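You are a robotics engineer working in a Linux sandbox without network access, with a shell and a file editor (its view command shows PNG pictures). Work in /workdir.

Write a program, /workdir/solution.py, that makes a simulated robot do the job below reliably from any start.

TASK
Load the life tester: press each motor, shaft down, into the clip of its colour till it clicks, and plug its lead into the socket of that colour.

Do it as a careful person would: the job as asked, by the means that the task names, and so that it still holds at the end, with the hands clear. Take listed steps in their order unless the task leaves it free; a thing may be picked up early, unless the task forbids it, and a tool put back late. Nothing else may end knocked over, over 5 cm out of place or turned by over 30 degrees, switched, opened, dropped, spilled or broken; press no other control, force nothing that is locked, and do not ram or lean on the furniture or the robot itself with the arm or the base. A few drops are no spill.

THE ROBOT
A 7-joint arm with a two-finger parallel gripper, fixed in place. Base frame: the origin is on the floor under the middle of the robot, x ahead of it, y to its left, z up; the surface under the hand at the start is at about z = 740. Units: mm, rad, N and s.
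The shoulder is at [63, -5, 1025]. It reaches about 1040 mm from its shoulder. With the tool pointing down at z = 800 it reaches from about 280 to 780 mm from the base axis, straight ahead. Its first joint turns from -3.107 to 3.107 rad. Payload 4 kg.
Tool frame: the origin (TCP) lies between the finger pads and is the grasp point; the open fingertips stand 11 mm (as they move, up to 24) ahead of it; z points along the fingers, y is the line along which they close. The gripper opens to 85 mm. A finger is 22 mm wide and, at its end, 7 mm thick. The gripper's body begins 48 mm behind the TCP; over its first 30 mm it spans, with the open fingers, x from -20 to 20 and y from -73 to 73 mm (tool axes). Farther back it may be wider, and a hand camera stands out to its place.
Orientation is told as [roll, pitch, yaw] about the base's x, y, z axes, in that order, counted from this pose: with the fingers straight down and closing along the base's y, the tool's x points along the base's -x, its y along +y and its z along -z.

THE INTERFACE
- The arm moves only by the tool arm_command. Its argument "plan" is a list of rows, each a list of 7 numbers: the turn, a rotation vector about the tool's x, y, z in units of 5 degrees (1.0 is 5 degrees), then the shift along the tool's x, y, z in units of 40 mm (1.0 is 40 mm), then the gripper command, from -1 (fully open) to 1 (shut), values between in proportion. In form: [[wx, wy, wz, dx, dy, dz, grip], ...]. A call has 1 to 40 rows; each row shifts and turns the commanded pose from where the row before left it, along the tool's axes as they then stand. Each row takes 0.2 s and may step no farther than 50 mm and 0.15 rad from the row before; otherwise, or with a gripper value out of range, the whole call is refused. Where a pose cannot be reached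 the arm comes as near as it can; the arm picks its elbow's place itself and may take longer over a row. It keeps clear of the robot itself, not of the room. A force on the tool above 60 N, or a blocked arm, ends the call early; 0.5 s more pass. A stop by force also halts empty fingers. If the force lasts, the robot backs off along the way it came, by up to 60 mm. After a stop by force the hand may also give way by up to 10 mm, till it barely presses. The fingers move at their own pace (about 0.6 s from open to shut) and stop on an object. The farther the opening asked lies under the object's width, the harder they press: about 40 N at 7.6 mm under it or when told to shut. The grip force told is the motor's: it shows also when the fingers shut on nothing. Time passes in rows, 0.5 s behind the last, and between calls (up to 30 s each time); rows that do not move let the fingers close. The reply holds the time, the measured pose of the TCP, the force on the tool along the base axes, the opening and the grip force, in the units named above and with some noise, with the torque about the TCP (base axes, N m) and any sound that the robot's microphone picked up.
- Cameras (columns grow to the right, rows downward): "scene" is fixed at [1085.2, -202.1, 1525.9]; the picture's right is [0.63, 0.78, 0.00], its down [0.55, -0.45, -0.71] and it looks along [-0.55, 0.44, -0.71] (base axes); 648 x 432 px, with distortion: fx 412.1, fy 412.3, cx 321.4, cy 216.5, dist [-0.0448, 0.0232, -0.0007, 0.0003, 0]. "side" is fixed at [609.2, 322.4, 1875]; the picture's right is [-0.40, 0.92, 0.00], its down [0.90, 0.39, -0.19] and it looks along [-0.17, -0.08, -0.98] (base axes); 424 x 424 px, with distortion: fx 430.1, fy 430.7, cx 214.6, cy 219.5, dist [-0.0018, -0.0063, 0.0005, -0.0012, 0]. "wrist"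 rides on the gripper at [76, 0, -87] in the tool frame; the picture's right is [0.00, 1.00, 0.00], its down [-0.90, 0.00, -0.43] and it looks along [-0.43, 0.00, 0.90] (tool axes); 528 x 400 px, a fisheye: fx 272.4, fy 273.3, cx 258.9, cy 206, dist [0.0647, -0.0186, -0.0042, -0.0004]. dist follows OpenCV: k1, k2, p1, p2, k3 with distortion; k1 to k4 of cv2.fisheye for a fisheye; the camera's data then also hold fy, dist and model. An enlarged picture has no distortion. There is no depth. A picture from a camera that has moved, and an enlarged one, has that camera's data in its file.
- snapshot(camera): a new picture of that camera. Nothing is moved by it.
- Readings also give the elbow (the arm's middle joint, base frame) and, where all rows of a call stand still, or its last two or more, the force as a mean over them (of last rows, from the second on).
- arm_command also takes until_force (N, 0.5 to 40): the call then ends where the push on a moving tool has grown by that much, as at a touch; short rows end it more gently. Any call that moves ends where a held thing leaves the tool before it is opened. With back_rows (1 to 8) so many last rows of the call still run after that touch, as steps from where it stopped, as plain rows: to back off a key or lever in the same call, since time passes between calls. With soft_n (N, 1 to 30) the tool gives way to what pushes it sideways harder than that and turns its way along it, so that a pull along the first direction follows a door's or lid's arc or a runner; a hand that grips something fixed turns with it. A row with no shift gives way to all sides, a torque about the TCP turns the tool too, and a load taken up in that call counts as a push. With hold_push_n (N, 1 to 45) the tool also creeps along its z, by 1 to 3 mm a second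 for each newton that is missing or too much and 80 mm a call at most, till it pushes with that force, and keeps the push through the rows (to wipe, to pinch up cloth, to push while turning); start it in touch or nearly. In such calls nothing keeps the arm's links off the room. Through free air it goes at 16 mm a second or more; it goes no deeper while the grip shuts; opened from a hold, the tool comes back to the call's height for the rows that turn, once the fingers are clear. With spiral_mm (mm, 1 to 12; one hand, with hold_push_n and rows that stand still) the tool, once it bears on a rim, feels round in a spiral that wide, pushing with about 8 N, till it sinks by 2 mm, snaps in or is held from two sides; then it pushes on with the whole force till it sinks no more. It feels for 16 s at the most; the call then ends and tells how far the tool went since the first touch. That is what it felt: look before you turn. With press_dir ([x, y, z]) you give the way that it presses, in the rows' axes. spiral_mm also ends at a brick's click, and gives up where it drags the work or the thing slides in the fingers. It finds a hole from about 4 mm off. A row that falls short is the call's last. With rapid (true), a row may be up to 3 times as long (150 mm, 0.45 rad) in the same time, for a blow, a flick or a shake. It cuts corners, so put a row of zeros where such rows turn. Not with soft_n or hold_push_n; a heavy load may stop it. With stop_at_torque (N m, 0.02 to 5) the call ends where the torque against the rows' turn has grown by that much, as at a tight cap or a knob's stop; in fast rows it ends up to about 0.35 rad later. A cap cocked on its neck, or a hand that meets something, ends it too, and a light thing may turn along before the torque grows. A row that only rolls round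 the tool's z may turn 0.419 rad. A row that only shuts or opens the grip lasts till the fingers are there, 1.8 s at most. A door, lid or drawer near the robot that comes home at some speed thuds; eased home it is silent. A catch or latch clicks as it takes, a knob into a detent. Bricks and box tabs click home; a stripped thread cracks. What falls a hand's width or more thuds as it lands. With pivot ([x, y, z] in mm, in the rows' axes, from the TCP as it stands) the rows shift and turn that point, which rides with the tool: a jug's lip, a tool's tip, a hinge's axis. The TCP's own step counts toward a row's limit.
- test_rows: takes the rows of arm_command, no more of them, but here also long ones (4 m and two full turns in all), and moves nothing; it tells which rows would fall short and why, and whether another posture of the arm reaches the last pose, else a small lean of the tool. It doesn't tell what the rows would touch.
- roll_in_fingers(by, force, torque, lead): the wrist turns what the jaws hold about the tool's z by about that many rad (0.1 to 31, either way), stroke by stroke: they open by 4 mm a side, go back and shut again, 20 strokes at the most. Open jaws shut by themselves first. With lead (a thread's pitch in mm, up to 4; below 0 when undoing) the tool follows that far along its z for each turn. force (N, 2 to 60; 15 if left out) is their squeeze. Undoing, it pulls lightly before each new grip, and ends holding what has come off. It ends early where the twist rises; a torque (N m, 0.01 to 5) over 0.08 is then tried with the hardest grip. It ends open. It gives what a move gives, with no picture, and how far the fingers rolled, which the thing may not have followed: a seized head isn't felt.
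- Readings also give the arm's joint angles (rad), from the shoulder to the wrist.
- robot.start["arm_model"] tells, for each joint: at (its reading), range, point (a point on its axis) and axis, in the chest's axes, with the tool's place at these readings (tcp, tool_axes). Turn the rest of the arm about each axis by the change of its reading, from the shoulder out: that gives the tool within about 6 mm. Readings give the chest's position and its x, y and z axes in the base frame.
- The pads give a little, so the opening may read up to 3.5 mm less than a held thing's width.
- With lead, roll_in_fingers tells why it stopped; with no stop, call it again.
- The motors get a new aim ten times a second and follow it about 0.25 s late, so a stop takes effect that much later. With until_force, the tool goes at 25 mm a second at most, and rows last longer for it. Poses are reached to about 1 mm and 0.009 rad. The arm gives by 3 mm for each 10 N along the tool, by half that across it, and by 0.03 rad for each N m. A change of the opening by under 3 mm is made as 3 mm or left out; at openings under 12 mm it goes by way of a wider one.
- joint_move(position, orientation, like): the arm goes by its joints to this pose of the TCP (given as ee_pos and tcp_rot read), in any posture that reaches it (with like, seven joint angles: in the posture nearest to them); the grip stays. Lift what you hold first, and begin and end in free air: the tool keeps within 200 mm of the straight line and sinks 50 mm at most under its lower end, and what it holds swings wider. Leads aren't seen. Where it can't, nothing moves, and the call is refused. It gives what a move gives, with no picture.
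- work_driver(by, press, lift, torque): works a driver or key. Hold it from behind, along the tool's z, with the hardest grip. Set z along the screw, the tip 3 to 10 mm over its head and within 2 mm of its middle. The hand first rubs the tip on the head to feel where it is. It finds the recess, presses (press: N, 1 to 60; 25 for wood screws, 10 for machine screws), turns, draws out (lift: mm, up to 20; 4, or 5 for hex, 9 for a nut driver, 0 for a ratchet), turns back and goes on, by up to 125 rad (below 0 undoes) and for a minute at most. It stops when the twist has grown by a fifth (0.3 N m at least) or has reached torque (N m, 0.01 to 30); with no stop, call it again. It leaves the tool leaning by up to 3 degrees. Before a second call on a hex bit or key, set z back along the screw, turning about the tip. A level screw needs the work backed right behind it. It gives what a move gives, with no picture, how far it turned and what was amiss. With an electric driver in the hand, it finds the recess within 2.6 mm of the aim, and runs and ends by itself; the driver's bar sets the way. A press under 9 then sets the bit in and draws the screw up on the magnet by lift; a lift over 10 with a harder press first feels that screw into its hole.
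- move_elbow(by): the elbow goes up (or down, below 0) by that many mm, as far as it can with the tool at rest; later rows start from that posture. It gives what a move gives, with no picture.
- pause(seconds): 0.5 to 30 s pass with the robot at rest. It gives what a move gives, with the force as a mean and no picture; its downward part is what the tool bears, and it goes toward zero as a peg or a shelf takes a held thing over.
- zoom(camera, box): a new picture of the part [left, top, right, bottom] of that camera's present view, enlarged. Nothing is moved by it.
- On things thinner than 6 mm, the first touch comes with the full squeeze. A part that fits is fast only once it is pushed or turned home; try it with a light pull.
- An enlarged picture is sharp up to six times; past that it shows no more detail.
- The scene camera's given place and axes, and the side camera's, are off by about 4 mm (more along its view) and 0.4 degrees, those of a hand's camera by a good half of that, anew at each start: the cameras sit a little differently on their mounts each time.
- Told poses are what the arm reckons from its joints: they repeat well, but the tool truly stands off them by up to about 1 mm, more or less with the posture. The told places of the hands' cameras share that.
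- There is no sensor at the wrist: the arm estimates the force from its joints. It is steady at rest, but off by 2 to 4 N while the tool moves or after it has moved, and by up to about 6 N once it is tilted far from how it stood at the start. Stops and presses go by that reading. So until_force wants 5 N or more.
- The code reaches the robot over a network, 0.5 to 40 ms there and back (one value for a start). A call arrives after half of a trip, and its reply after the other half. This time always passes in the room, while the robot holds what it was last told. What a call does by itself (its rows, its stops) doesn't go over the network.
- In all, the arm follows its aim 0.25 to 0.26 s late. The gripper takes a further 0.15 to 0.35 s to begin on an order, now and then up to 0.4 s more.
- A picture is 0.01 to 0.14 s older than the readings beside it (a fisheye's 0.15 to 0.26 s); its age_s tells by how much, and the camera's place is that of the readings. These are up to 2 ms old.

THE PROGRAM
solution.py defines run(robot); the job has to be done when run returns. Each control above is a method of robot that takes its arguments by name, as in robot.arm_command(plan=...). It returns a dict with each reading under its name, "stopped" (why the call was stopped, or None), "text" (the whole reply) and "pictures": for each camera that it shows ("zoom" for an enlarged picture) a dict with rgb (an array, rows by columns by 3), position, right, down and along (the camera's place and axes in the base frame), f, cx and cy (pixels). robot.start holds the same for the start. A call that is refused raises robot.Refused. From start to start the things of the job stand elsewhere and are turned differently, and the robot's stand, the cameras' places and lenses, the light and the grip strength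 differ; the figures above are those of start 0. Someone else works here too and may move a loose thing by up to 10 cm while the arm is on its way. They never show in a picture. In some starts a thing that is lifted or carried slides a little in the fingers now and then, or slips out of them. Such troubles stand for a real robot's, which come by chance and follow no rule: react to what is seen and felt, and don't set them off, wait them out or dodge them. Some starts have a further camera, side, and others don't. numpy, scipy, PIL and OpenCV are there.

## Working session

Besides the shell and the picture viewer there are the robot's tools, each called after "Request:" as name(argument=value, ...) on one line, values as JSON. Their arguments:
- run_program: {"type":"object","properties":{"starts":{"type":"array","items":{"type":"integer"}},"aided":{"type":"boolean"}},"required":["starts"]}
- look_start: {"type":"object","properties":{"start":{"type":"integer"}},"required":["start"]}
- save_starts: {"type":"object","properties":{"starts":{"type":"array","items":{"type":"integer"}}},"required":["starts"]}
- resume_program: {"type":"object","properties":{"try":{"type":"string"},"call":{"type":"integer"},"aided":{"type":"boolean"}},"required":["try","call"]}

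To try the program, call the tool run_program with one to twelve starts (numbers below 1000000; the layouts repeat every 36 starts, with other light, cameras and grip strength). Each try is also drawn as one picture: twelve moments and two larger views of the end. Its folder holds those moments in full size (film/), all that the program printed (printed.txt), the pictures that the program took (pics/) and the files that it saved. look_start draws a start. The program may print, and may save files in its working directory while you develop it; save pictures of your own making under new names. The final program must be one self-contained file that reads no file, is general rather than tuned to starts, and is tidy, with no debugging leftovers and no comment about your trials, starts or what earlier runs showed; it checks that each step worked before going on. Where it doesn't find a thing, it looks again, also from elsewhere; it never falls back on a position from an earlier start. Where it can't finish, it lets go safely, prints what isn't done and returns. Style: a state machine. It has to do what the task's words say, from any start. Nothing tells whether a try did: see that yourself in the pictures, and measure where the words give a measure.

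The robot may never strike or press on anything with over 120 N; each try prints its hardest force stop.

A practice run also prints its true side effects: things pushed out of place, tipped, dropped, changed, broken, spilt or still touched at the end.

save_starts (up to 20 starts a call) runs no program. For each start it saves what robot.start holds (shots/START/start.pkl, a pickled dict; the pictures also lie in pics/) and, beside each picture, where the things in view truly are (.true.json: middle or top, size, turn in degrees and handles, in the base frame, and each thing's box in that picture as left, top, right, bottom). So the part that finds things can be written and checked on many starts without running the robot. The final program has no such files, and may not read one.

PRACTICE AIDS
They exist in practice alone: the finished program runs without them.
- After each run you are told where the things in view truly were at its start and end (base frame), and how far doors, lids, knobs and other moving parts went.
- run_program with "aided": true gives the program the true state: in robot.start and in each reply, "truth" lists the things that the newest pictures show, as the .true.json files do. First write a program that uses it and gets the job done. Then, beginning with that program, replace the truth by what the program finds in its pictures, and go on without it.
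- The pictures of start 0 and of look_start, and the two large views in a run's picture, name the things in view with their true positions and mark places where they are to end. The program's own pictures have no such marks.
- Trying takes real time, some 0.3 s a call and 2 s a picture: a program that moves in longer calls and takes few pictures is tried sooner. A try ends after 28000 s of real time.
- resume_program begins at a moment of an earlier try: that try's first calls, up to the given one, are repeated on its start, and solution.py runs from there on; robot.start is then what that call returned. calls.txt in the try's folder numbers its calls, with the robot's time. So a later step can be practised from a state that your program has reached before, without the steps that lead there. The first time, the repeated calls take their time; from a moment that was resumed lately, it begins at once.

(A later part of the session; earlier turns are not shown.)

Request:
run_program(starts=[0,10,9], aided=true)

```text
start 0: the program ran to its end; ended at 2607 s after 1556 calls; force stops 0; side effects: none; picture: runs/020_start0/film.png
truly, at the start (base frame, mm): motor lead middle [442.0, 634.0, 749.0]; red test motor middle [443.0, 686.0, 752.0], turned -8.0 degrees; red-banded plug middle [451.0, 565.0, 746.0], turned -43.0 degrees; motor lead middle [726.0, 103.0, 751.0]; yellow test motor middle [683.0, 53.0, 752.0], turned -59.0 degrees; yellow-banded plug middle [796.0, 176.0, 746.0], turned -73.0 degrees; motor lead middle [386.0, 353.0, 745.0]; green test motor middle [394.0, 330.0, 752.0], turned 67.0 degrees; green-banded plug middle [402.0, 451.0, 746.0], turned -23.0 degrees; motor lead middle [801.0, 3.0, 745.0]; blue test motor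 middle [770.0, -36.0, 752.0], turned 35.0 degrees; blue-banded plug middle [882.0, 89.0, 746.0], turned -46.0 degrees; motor lead middle [272.0, 536.0, 744.0]; orange test motor middle [238.0, 496.0, 752.0], turned 71.0 degrees; orange-banded plug middle [351.0, 619.0, 746.0], turned -51.0 degrees; motor lead middle [773.0, 28.0, 743.0]
truly, at the end (base frame, mm): motor lead middle [461.0, 391.0, 795.0]; red test motor middle [481.0, 421.0, 823.0], turned -164.0 degrees; red-banded plug middle [390.0, 333.0, 747.0], turned -90.0 degrees; motor lead middle [453.0, 354.0, 784.0]; yellow test motor middle [533.0, 344.0, 803.0], turned -163.0 degrees; yellow-banded plug middle [439.0, 299.0, 747.0], turned 61.0 degrees; motor lead middle [526.0, 326.0, 803.0]; green test motor middle [579.0, 340.0, 810.0], turned 17.0 degrees; green-banded plug middle [546.0, 307.0, 767.0], turned 135.0 degrees; motor lead middle [607.0, 251.0, 786.0]; blue test motor middle [655.0, 307.0, 802.0], turned -137.0 degrees; blue-banded plug middle [531.0, 171.0, 746.0], turned -55.0 degrees; motor lead middle [640.0, 210.0, 793.0]; orange test motor middle [667.0, 252.0, 810.0], turned 59.0 degrees; orange-banded plug middle [634.0, 219.0, 767.0], turned 135.0 degrees; motor lead middle [711.0, 198.0, 815.0]
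Not done: the black lead is not plugged in.
Not done: the blue motor is not home in its clip.
Not done: the blue lead is not plugged in.
Not done: the yellow motor is not home in its clip.
Not done: the yellow lead is not plugged in.
Not done: the red motor is not home in its clip.
Not done: the red lead is not plugged in.
calls 1557 setbacks ['black plug on edge 27.0', 'black plug on edge 27.0', 'black plug on edge 27.0', 'blue no motor in the clip 36.1', 'blue not found 36.1', 'blue not found 36.1', 'green dropped 27.0', 'green dropped 27.0', 'green dropped 27.0', 'yellow no motor in the clip 36.1', 'yellow not found 36.1', 'yellow not found 36.1']

start 10: the program ran to its end; ended at 57 s after 36 calls; force stops 0; side effects: none; picture: runs/020_start10/film.png
truly, at the start (base frame, mm): motor lead middle [438.0, 462.0, 745.0]; red test motor middle [492.0, 417.0, 752.0], turned -172.0 degrees; red-banded plug middle [406.0, 568.0, 746.0], turned -45.0 degrees; motor lead middle [757.0, 111.0, 743.0]; yellow test motor middle [706.0, 79.0, 752.0], turned 162.0 degrees; yellow-banded plug middle [833.0, 208.0, 746.0], turned -38.0 degrees; motor lead middle [393.0, 476.0, 743.0]; green test motor middle [343.0, 441.0, 752.0], turned 142.0 degrees; green-banded plug middle [474.0, 568.0, 746.0], turned -22.0 degrees; motor lead middle [833.0, 42.0, 745.0]; blue test motor middle [805.0, -1.0, 752.0], turned 29.0 degrees; blue-banded plug middle [917.0, 126.0, 746.0], turned -62.0 degrees; motor lead middle [344.0, 390.0, 751.0]; orange test motor middle [379.0, 266.0, 752.0], turned 15.0 degrees; orange-banded plug middle [309.0, 499.0, 746.0], turned -44.0 degrees; motor lead middle [762.0, 122.0, 747.0]
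truly, at the end (base frame, mm): motor lead middle [438.0, 462.0, 745.0]; red test motor middle [492.0, 417.0, 752.0], turned -172.0 degrees; red-banded plug middle [406.0, 568.0, 746.0], turned -45.0 degrees; motor lead middle [757.0, 111.0, 743.0]; yellow test motor middle [706.0, 79.0, 752.0], turned 162.0 degrees; yellow-banded plug middle [833.0, 208.0, 746.0], turned -38.0 degrees; motor lead middle [393.0, 476.0, 743.0]; green test motor middle [343.0, 441.0, 752.0], turned 142.0 degrees; green-banded plug middle [474.0, 568.0, 746.0], turned -22.0 degrees; motor lead middle [833.0, 42.0, 745.0]; blue test motor middle [805.0, -1.0, 752.0], turned 29.0 degrees; blue-banded plug middle [917.0, 126.0, 746.0], turned -62.0 degrees; motor lead middle [344.0, 390.0, 751.0]; orange test motor middle [379.0, 266.0, 752.0], turned 15.0 degrees; orange-banded plug middle [309.0, 499.0, 746.0], turned -44.0 degrees; motor lead middle [762.0, 122.0, 747.0]
Not done: the red motor is not home in its clip.
Not done: the red lead is not plugged in.
Not done: the orange motor is not home in its clip.
Not done: the orange lead is not plugged in.
Not done: the yellow motor is not home in its clip.
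Not done: the yellow lead is not plugged in.
Not done: the green motor is not home in its clip.
Not done: the green lead is not plugged in.
Not done: the blue motor is not home in its clip.
Not done: the blue lead is not plugged in.
Not done: the black motor is not home in its clip.
Not done: the black lead is not plugged in.
calls 37 setbacks []

start 9: the program ran to its end; ended at 1115 s after 500 calls; force stops 0; side effects: none; picture: runs/020_start9/film.png
truly, at the start (base frame, mm): motor lead middle [709.0, 306.0, 747.0]; red test motor middle [786.0, 341.0, 752.0], turned 3.0 degrees; red-banded plug middle [689.0, 359.0, 746.0], turned -69.0 degrees; motor lead middle [715.0, -73.0, 752.0]; yellow test motor middle [658.0, -117.0, 752.0], turned 51.0 degrees; yellow-banded plug middle [815.0, -9.0, 747.0], turned 50.0 degrees; motor lead middle [521.0, 362.0, 744.0]; green test motor middle [468.0, 362.0, 753.0], turned 13.0 degrees; green-banded plug middle [637.0, 368.0, 746.0], turned -80.0 degrees; motor lead middle [520.0, -231.0, 745.0]; blue test motor middle [458.0, -255.0, 752.0], turned 58.0 degrees; blue-banded plug middle [638.0, -257.0, 746.0], turned -127.0 degrees; motor lead middle [708.0, 449.0, 748.0]; orange test motor middle [789.0, 438.0, 752.0], turned -78.0 degrees; orange-banded plug middle [708.0, 396.0, 746.0], turned -96.0 degrees; motor lead middle [654.0, -208.0, 745.0]
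truly, at the end (base frame, mm): motor lead middle [554.0, 229.0, 794.0]; red test motor middle [600.0, 255.0, 810.0], turned -28.0 degrees; red-banded plug middle [553.0, 255.0, 767.0], turned -90.0 degrees; motor lead middle [568.0, 175.0, 799.0]; yellow test motor middle [600.0, 193.0, 810.0], turned 35.0 degrees; yellow-banded plug middle [553.0, 193.0, 767.0], turned -90.0 degrees; motor lead middle [569.0, 129.0, 796.0]; green test motor middle [600.0, 131.0, 810.0], turned -26.0 degrees; green-banded plug middle [553.0, 131.0, 767.0], turned 90.0 degrees; motor lead middle [562.0, 102.0, 802.0]; blue test motor middle [600.0, 69.0, 810.0], turned -26.0 degrees; blue-banded plug middle [553.0, 69.0, 767.0], turned 90.0 degrees; motor lead middle [558.0, 36.0, 799.0]; orange test motor middle [600.0, 7.0, 810.0], turned -33.0 degrees; orange-banded plug middle [553.0, 7.0, 767.0], turned -90.0 degrees; motor lead middle [553.0, -23.0, 801.0]
calls 501 setbacks ['yellow not found 26.7']
```

```bash
cd /workdir && ls && ls runs | tail -5 && wc -l src/*.py
```

```text
__pycache__
base.py
build.sh
c.py
cal1.py
cal2.py
cal3.py
cal4.py
cal5.py
dev.py
ex1.py
ex2.py
ex3.py
ex4.py
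ex5.py
ex6.py
ex7.py
fit.py
kin.py
lg.sh
mkex.py
p.py
pics
plan.py
runs
shots
solution.py
src
src_old1
start0
t1.py
t10.py
t11.py
t12.py
t2.py
t3.py
t4.py
t5.py
t6.py
t7.py
t8.py
t9.py
tmp
tools.py
018_start1
019_start1
020_start0
020_start10
020_start9
   83 src/a_base.py
  158 src/b_shapes.py
  192 src/c_view.py
  157 src/d_find.py
  232 src/e_arm.py
  299 src/f_plan.py
  501 src/g_job.py
   34 src/z_log.py
 1656 total
```

```bash
cd /workdir && cat src/g_job.py
```

```text
# ---------------------------------------------------------------- the job

Sighting = namedtuple("Sighting", "pose match view")
LOOSE, STANDING, SEATED, PLUGGED = range(4)
SURVEY = [(-170, -340), (-170, 0), (-170, 340), (70, 340), (70, -340), (190, 0), (220, 300), (220, -300)]
PLUG_PLACES = [(-140, 0), (-90, 130), (-90, -130), (40, 0), (40, 150), (40, -150), (160, 0)]
MOST_SETBACKS = 9


class Channel:
    """How far the motor and the plug of one colour are, and what went wrong with them."""

    def __init__(self, colour):
        self.colour, self.stage, self.sightings = colour, LOOSE, []
        self.failed, self.setbacks, self.shifts = Counter(), 0, 0
        self.twist = 0.0

    @property
    def motor(self):
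        """Where its loose motor most likely lies."""
        return self.sightings[0].pose if self.stage == LOOSE and self.sightings else None

    @property
    def side(self):
        """From which side to look: another one after each setback."""
        return (0, 1.1, -1.1)[self.setbacks % 3]

    def reach(self, stage):
        self.stage, self.shifts = stage, 0
        self.failed.clear()


class Job:
    """A state machine: each state is a method that gives the next one."""

    def __init__(self, robot):
        self.start, self.arm = robot.start, Arm(robot)
        self.channels = [Channel(colour) for colour in COLOURS]
        self.tester = self.relief = self.planner = None
        self.channel = self.thing = self.plan = self.onward = self.held = None
        self.retreat, self.inspections = [], 0

    # -------- helpers

    @property
    def colour(self):
        return self.channel.colour

    @property
    def shape(self):
        return (motor_shape if self.channel.stage == LOOSE else plug_shape)(self.colour)

    def at_stage(self, *stages):
        return [channel for channel in self.channels if channel.stage in stages]

    def look(self, point, distance, field, **how):
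        """Takes a picture, and notes the things and the loose motors in it."""
        view = self.arm.look(point, distance, field, **how)
        self.relief.note(view)
        for channel in self.at_stage(LOOSE):
            kept = [old for old in channel.sightings if not view.shows(motor_bulk(old.pose, 10)).all()]
            new = [Sighting(pose, match, view) for pose, match in find_motors(view, channel.colour)
                   if match > 0.27 and self.tester.distance(pose([13, 0, 0])) > 5]
            channel.sightings = sorted(kept + new, key=lambda sighting: -sighting.match)
        return view

    def make_room(self, own):
        lying = [motor_bulk(other.motor) for other in self.channels if other.motor and other is not self.channel]
        standing = [motor_bulk(self.tester.seated(other.colour)) for other in self.at_stage(STANDING, SEATED, PLUGGED)]
        self.relief.prepare(own, lying, standing)

    def hinders(self, other, channel):
        """Whether another motor lies where this channel's lead has to go."""
        return (other is not channel and other.motor is not None and other.setbacks < 3 and other.shifts < 2
                and channel.stage == LOOSE and self.tester.in_lane(channel.colour, other.motor(grid((0, 27)))).any())

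    def done_side(self):
        """The side of the present clip (1 for the tester's left) where leads are least in the way of later work."""
        y = self.tester.clips[self.colour]
        to_come = [self.tester.clips[other.colour] - y for other in self.at_stage(LOOSE, STANDING, SEATED)]
        return -np.sign(sum(1 / off for off in to_come if off))

    def holding(self):
        return self.arm.width > self.plan.grip.width - 4

    def let_go(self, back=35):
        """Opens the fingers and draws them back."""
        self.arm.grip(self.plan.grip.opening)
        self.arm.move(drawn_back(self.arm.station, back), step=15)

    def setback(self, why):
        """Counts a failed step against the present colour."""
        dbg('SETBACK', self.colour, why, self.arm.width)  #dbg
        self.channel.setbacks += 1
        return self.choose

    # -------- states: the tester

    def find_tester(self):
        arm, pictures = self.arm, self.start["pictures"]
        place = camera_place(View(pictures["wrist"], arm.tool(CAMERA)), arm.tool)
        arm.camera = CAMERA if place is None else place
        rows = [clip_row(View(picture)) for picture in pictures.values()]
        places = [rough_tester(row).p for row in sorted(filter(None, rows), key=lambda row: -len(row[1]))]
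        places += [600 * level(bearing) + UP * (BENCH + RIM_HEIGHT) for bearing in (0, 0.5, -0.5, 1, -1)]
        while places and self.tester is None:
            view = arm.look(places.pop(0), 380, 480, side=1.4)
            row = clip_row(view)
            if row and len(row[1]) < len(COLOURS):
                view = arm.look(rough_tester(row).p, 450, 640, side=1.0)
                row = clip_row(view)
            if row and len(row[1]) == len(COLOURS):
                self.tester = self.measure_tester(view, row)
        if self.tester is None:
            return None
        self.relief = Relief(self.tester)
        self.planner = Planner(arm.joints, self.tester, self.relief)
        side = 1 if wrap(heading_of(self.tester.pose.p) - self.tester.pose.heading) > -0.1 else -1
        self.channels.sort(key=lambda channel: -side * self.tester.clips[channel.colour])
        return self.survey

    def measure_tester(self, view, row):
        """Fits the clips in two opposite views, so that the camera's errors cancel, and reads the sockets' stripes."""
        pose, steps = rough_tester(row), np.arange(-8, 8.1)
        order = sorted(COLOURS, key=lambda colour: -pose.local(row[1][colour])[1])
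        views, clips = [view, self.arm.look(pose.p, 380, 480, side=-1.4)], clips_shape(order, SLOTS)
        fits = [fit([v], clips, slide(v, clips, pose, grid(steps, steps))[0], (3, 3, 1, 0, 0, 0.02), (3, 2, 1, 0.7))
                for v in views]
        dbg('tester', [(p.p, round(p.heading, 4), round(s, 2)) for p, s in fits])  #dbg
        good = [pose for pose, share in fits if share > 0.6]
        if not good:
            return None
        pose = upright([*np.mean([p.p[:2] for p in good], 0), BENCH + RIM_HEIGHT], heading_of(sum(p.R[:, 0] for p in good)))
        face = pose.nudged([FACE, 0, SOCKET_HEIGHT - RIM_HEIGHT, 0, 0, 0])
        view = self.arm.look(face.p, 420, 440, lean=0.6 * pose.R[:, 0])
        matches = [[slide(view, socket_shape(colour), face, grid([0], [y], steps / 2) @ pose.R.T)[1] for y in SLOTS]
                   for colour in order]
        dbg('sockets', np.array(matches).argmax(1), np.array(matches).max(1))  #dbg
        sockets = SLOTS[linear_sum_assignment(matches, maximize=True)[1]]
        return Tester(pose, dict(zip(order, SLOTS)), dict(zip(order, sockets)))

    def survey(self):
        for x, y in SURVEY[:5]:
            self.look(self.tester.pose([x, y, 10 - RIM_HEIGHT]), 420, 450)
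        return self.choose

    def choose(self):
        """Finishes one channel after the other, along the row as far as the lanes before them are clear."""
        def rank(channel):
            hindered = any(self.hinders(other, channel) for other in self.channels)
            hinders = any(self.hinders(channel, other) for other in self.channels)
            return channel.setbacks // 3 * (channel.stage != STANDING), channel.stage == LOOSE, hindered, hindered and not hinders

        hopeful = [channel for channel in self.at_stage(LOOSE, STANDING, SEATED) if channel.setbacks < MOST_SETBACKS]
        if not hopeful:
            return self.inspect
        self.channel = min(hopeful, key=rank)
        return (self.find_motor, self.press_motor, self.find_plug)[self.channel.stage]

    # -------- taking things up

    def hover(self, settle):
        """Goes over the thing as planned and gives where it is seen from there, if it is."""
        arm, plan, was = self.arm, self.plan, self.thing.pose
        dbg('plan', self.colour, len(plan.path), round(float(plan.cost), 1), np.array(plan.grip[1:]), 'turn', round(float(plan.path[-1][3] - plan.path[0][3]), 1), 'lean', round(float(wrap(plan.path[-1][3] - self.tester.pose.heading - np.pi)), 2))  #dbg
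        if not arm.go_over(plan.path[0], plan.posture):
            return None
        arm.opening = plan.grip.opening
        if not arm.move(shifted(plan.path[1], UP * 42), rest=2):
            return None
        seen, match = refind(arm.zoom(was([plan.grip.along, 0, 0]), 85), self.shape, was, settle)
        dbg('hover', was.local(seen.p), round(seen.p[2], 1), 'pitch', round(-seen.R[2, 0], 2), 'roll', round(roll_of(seen), 2), round(match, 2))  #dbg
        return seen if match > 0.5 * self.thing.match else None

    def take(self, seen, exact):
        """Grips the thing and tells whether it is held; an exact grip has it square between the pads."""
        arm, grip = self.arm, self.plan.grip
        grasp = seen and grasp_at(seen, grip)
        if grasp is None:
            return False
        arm.adjust(shifted(grasp, UP * 28))
        arm.adjust(grasp, until_force=8)
        dbg('down', arm.tool.p - grasp[:3], arm.force)  #dbg
        if arm.tool.p[2] > grasp[2] + 2.5:
            return False
        self.held = arm.tool.inverse() * seen
        arm.grip(0)
        dbg('width', arm.width)  #dbg
        if not exact:
            return self.holding() and arm.width < grip.width + 13
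        across = self.held.R[:, 1]
        square = Rot.align_vectors([[0, np.sign(across[1]), 0]], [across])[0].as_matrix()
        self.held = Pose(self.held.p * [1, 0, 1], square @ self.held.R)
        return abs(arm.width - grip.width) < 1.2

    def missed(self):
        """The grip didn't take: lets go, and makes the next try a different one."""
        self.channel.failed.update([self.plan.grip[2:]] + ["direct"] * (self.arm.opening == 0))
        self.arm.grip(self.plan.grip.opening)
        return self.setback("missed")

    def set_down(self, station):
        """Lowers what is held till it touches or is there, and lets go."""
        for _ in range(3):
            height = self.arm.tool.p[2]
            if self.arm.move(station, step=10, until_force=8) or height - self.arm.tool.p[2] < 2:
                break
        if self.channel.stage == LOOSE:
            self.channel.sightings = [Sighting(self.arm.tool * self.held, 0, None)]
        self.let_go()

    def dropped(self):
        """A carry was cut short: takes what is still held back to a free place and sets it down."""
        if self.holding():
            self.arm.move(*self.retreat[:-1], step=20, until_force=15)
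        self.set_down(self.retreat[-1] if self.holding() else self.arm.station)
        return self.setback("dropped")

    def moved_aside(self):
        self.channel.failed.clear()
        self.channel.shifts += 1
        return self.choose if self.channel.shifts < 2 else self.setback("moved again")

    # -------- states: motors

    def find_motor(self):
        channel = self.channel
        for _ in range(4):
            if not channel.sightings:
                break
            hint = channel.sightings.pop(0).pose([12, 0, 0])
            hint[2] = BENCH + MOTOR_RADIUS
            view = self.look(hint, 290, 210, side=channel.side)
            best = next((seen for seen in channel.sightings if seen.view is view), None)
            dbg('motor', self.colour, hint, best and (best.pose.p, round(best.match, 2)))  #dbg
            if best and best.match > 0.35 and np.linalg.norm(best.pose([12, 0, 0]) - hint) < 45:
                self.thing = best
                return self.plan_motor
            if not best:
                self.look(hint, 420, 400)
        return self.search_motor

    def search_motor(self):
        self.channel.sightings = []
        places = [self.tester.pose([x, y, 10 - RIM_HEIGHT]) for x, y in SURVEY]
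        for place in sorted(places, key=lambda p: np.linalg.norm(p - self.arm.tool.p)):
            self.look(place, 420, 450, side=self.channel.side)
            if any(seen.match > 0.36 for seen in self.channel.sightings):
                break
        return self.setback("not found")

    def plan_motor(self):
        channel, motor = self.channel, self.thing.pose
        self.make_room(motor_bulk(motor, 1.5))
        deadlock = any(self.hinders(o, channel) for o in self.channels) and any(self.hinders(channel, o) for o in self.channels)
        direct = self.thing.match > 0.5 and not channel.failed["direct"] and not deadlock
        waiting = [other.colour for other in self.at_stage(LOOSE) if other is not channel] * deadlock
        direct = direct and self.planner.stand_motor(self.colour, motor, channel.failed, self.done_side())
        legs = direct or self.planner.shift_motor(motor, channel.failed, waiting)
        if not legs:
            return self.setback("no way to take it")
        self.plan, self.onward = legs
        if not self.take(self.hover(settle_motor), exact=bool(direct)):
            return self.missed
        return (self.carry_motor if direct else self.shift_motor) if self.lift() else self.dropped

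    def lift(self):
        """Lifts the motor and brings it to where the second leg begins."""
        arm, path = self.arm, self.plan.path
        self.retreat = [path[2], path[1]]
        return (arm.move(*path[2:4], until_force=10) and arm.move(path[4])
                and arm.travel(self.onward.path[0], self.onward.posture) and arm.stay(5) and self.holding())

    def shift_motor(self):
        path = self.onward.path
        self.retreat = path[2:]
        if not self.arm.move(*path[1:3], step=20, rest=1):
            return self.dropped
        self.set_down(path[3])
        return self.moved_aside

    def carry_motor(self):
        arm, path = self.arm, self.onward.path
        self.retreat = [path[2], at_height(path[2], BENCH + 20)]
        if not arm.move(*path[1:3], step=15):
            return self.dropped
        self.retreat.insert(0, path[3])
        return self.stand_motor if arm.move(path[3]) and arm.move(path[4], until_force=10, rest=2) else self.dropped

    def stand_motor(self):
        """Sets the motor into its clip's mouth."""
        arm, clip = self.arm, self.tester.clip(self.colour)
        for spiral in (4, 6, 9):
            view = arm.zoom(clip.p + UP * 20, 100)
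            was = self.held  #dbg
            self.held, match = in_fingers(view, self.shape, self.held)
            if not self.holding():
                break
            seen, share = fit([view], clips_shape([self.colour], [0]), clip, (1, 1, 0.7, 0, 0, 0), (3, 2, 1, 0.7))
            dbg('stand', was.local(self.held.p), round(float((was.R.T @ self.held.R)[2, 0]), 3), 'clip', clip.local(seen.p), round(share, 2))  #dbg

            def sunk():
                dbg('  sunk', seen.local(arm.tool(self.held([27, 0, 0]))), arm.force)  #dbg
                return seen.local(arm.tool(self.held.p))[2] < MOTOR_BODY - 3

            angles = shaft_down(self.held, arm.station[3])
            over, mouth = (station_with(seen.p + UP * z, angles, self.held.p) for z in (48, MOTOR_BODY + 4))
            arm.heard = []
            arm.adjust(over)
            arm.adjust(mouth, until_force=10)
            arm.move(shifted(arm.station, -14 * UP), step=1.5, until_force=8)
            if not sunk():
                arm.feel(-UP, spiral)
            if sunk():
                self.let_go(55)
                self.channel.twist = wrap(clip.heading - angles[0])
                self.channel.reach(SEATED if arm.clicked else STANDING)
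                return self.press_motor
            arm.move(over, until_force=15, rest=2)
        return self.dropped

    def press_motor(self):
        """Turns the motor so that its lead lets the plug lie flat, then presses it home with the fingertips."""
        arm, channel, clip = self.arm, self.channel, self.tester.clip(self.colour)
        strokes = int(np.ceil(abs(channel.twist) / 1.15))
        self.plan = plan = self.planner.press_motor(self.colour, channel.twist / max(strokes, 1))
        if not (plan and arm.go_over(plan.path[0], plan.posture)):
            return self.setback("can't reach the clip")
        arm.opening = plan.grip.opening
        arm.move(shifted(plan.path[1], UP * 38), rest=2)
        clip, height, match = in_clip(arm.zoom(clip.p + UP * 10, 85), self.colour, clip, (CAP_HOME, CAP_LOOSE, MOTOR_BODY))
        dbg('in clip', self.tester.clip(self.colour).local(clip.p), height, round(match, 2), 'twist', round(channel.twist, 2), plan.grip[4:])  #dbg
        start, end = (on_cap(clip, height, plan.grip, station[3]) for station in plan.path[1:3])
        above = shifted(end, UP * (plan.grip.along + 5) + 7 * np.sign(plan.grip.tilt) * level(end[3]))
        arm.heard = ["click"] * (channel.stage == SEATED)
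        arm.adjust(shifted(start, UP * 28))
        arm.adjust(start, until_force=8)
        for left in reversed(range(max(strokes, 1))):
            arm.grip(0)
            dbg('width', arm.width, arm.force)  #dbg
            if not self.holding():
                self.let_go()
                channel.reach(LOOSE)
                return self.setback("no motor in the clip")
            arm.adjust(end, stop_at_torque=0.8)
            arm.grip(plan.grip.opening)
            arm.adjust(start if left else above)
        channel.twist = 0.0
        if not arm.clicked:
            arm.grip(12.5)
            arm.push(-UP, 5 + height - CAP_HOME)
        dbg('pressed', round(arm.tool.p[2] - fingertip(12.5) - clip.p[2], 1), arm.heard)  #dbg
        arm.move(shifted(arm.station, UP * 5))
        self.let_go(40)
        dbg('truth', TRUTH(self.colour + ' test'))  #dbg
        channel.stage = STANDING
        channel.failed["click"] += 1
        if arm.clicked or (channel.failed["click"] > 1 and self.stage_seen()[0] >= SEATED):
            channel.reach(SEATED)
            return self.find_plug
        return self.setback("no click")

    # -------- states: plugs

    def find_plug(self):
        clip = self.tester.clip(self.colour)
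        for x, y in PLUG_PLACES:
            hint = clip([x, y, 6 - RIM_HEIGHT])
            for _ in range(2):
                view = self.look(hint, 290, 200, side=self.channel.side)
                pose, match = next(iter(find_plugs(view, self.colour)), (None, 0))
                dbg('plug', self.colour, pose and (clip.local(pose.p), round(wrap(pose.heading - clip.heading - np.pi), 2), round(roll_of(pose), 2)), round(match, 2))  #dbg
                if match < 0.3:
                    break
                if match > 0.4 and np.linalg.norm(pose.p - hint) < 70:
                    self.thing = Sighting(pose, match, view)
                    return self.plan_plug
                hint = pose.p
        return self.setback("plug not found")

    def plan_plug(self):
        channel, plug = self.channel, self.thing.pose
        self.make_room(plug_bulk(plug, 3))
        self.plan = not channel.failed["direct"] and self.planner.insert_plug(self.colour, plug, channel.failed, self.done_side())
        if self.plan:
            seen = self.hover(settle_plug)
            if seen and abs(roll_of(seen)) > 0.5:
                self.thing = Sighting(seen, 0, None)
                return self.right_plug
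            return self.carry_plug if self.take(seen, exact=True) else self.missed
        self.plan = self.planner.shift_plug(self.colour, plug, channel.failed)
        if not self.plan:
            return self.setback("no way to take the plug")
        return self.shift_plug if self.take(self.hover(settle_plug), exact=False) else self.missed

    def right_plug(self):
        """Lifts a plug that lies on its edge and lets its lead turn it; where that fails, turns the motor."""
        self.channel.failed["edge"] += 1
        if self.channel.failed["edge"] > 1:
            self.channel.twist = 3.4
            return self.press_motor
        if self.take(self.thing.pose, exact=False):
            self.arm.move(shifted(self.arm.station, UP * 25), until_force=8)
        self.let_go()
        return self.setback("plug on edge")

    def shift_plug(self):
        arm, path = self.arm, self.plan.path
        self.retreat = [path[2], path[1]]
        if not (arm.move(path[2], until_force=8) and arm.move(path[3], step=15, rest=1)):
            return self.dropped
        self.set_down(path[4])
        return self.moved_aside

    def carry_plug(self):
        arm, path = self.arm, self.plan.path
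        self.retreat = [path[3], path[2], path[1]]
        if arm.move(path[2], until_force=8) and arm.move(path[3], step=15, rest=1) and arm.move(path[4], until_force=8, rest=2):
            return self.insert_plug
        return self.dropped

    def insert_plug(self):
        arm, socket = self.arm, self.tester.socket(self.colour)
        way = socket.R[:, 0]
        for spiral in (0, 4, 7):
            view = arm.zoom(socket([-12, 0, 3]), 85)
            was = self.held  #dbg
            self.held, match = in_fingers(view, self.shape, self.held)
            if not self.holding():
                break
            seen, share = fit([view], socket_shape(self.colour), socket, (1, 1.5, 0.2, 0, 0, 0.003), (3, 2, 1, 0.7))
            dbg('insert', was.local(self.held.p), round(float((was.R.T @ self.held.R)[2, 0]), 3), 'socket', socket.local(seen.p), round(share, 2))  #dbg

            def entered():
                dbg('  entered', seen.local(arm.tool(self.held([8, 0, 0]))), arm.force)  #dbg
                return seen.local(arm.tool(self.held([PLUG_NOSE, 0, 0])))[0] > 1.5

            angles = nose_level(self.held, socket.heading + np.pi)
            before, mouth = (station_with(seen([x, 0, 0]), angles, self.held.p) for x in (-18, -PLUG_NOSE - 4))
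            arm.heard = []
            arm.adjust(before)
            arm.adjust(mouth)
            arm.move(shifted(arm.station, 14 * way), step=1.5, until_force=8)
            if not entered() or spiral:
                arm.feel(way, spiral or 3)
                entered()  #dbg
            arm.push(way, 6)
            entered()  #dbg
            if arm.clicked:
                self.let_go()
                dbg('truth', TRUTH(self.colour + '-'), arm.heard)  #dbg
                self.channel.reach(PLUGGED)
                return self.choose
            arm.move(before, step=10, rest=2)
        return self.dropped

    def push_plug(self):
        """Pushes a plug home that sticks in its socket."""
        arm, plug = self.arm, self.thing.pose
        self.plan = self.planner.push_plug(plug)
        if self.plan and arm.go_over(self.plan.path[0], self.plan.posture):
            arm.opening, arm.heard = self.plan.grip.opening, []
            arm.move(shifted(self.plan.path[1], UP * 42), rest=1)
            if self.take(plug, exact=True):
                arm.push(plug.R[:, 0], 6)
            self.let_go()
        return self.inspect

    # -------- states: the end

    def stage_seen(self):
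        """How far the present channel is by the look of it, and how far its plug stands out of the socket."""
        clip, socket = self.tester.clip(self.colour), self.tester.socket(self.colour)
        view = self.arm.look(socket([10, 0, 25]), 250, 130, side=self.channel.side, lean=0.6 * clip.R[:, 0])
        seen, height, match = in_clip(view, self.colour, clip, np.arange(17.5, 23, 0.5))
        gap, plug_match = in_socket(view, self.colour, Pose(socket.p + seen.p - clip.p, socket.R))
        dbg('seen', self.colour, height, round(match, 2), round(gap, 1), round(plug_match, 2))  #dbg
        if match < 0.4:
            return LOOSE, None
        return STANDING if height > 19.6 else SEATED if plug_match < 0.2 else PLUGGED, gap

    def inspect(self):
        for self.channel in self.at_stage(SEATED, PLUGGED):
            self.stage_seen()
        self.arm.rise()
        return None


def run(robot):
    job = Job(robot)
    state = job.find_tester
    while state:
        dbg('>', state.__name__)  #dbg
        state = state()
    for channel in job.channels:
        if channel.stage < SEATED:
            print(f"Not done: the {channel.colour} motor is not home in its clip.")
        if channel.stage < PLUGGED:
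            print(f"Not done: the {channel.colour} lead is not plugged in.")
```

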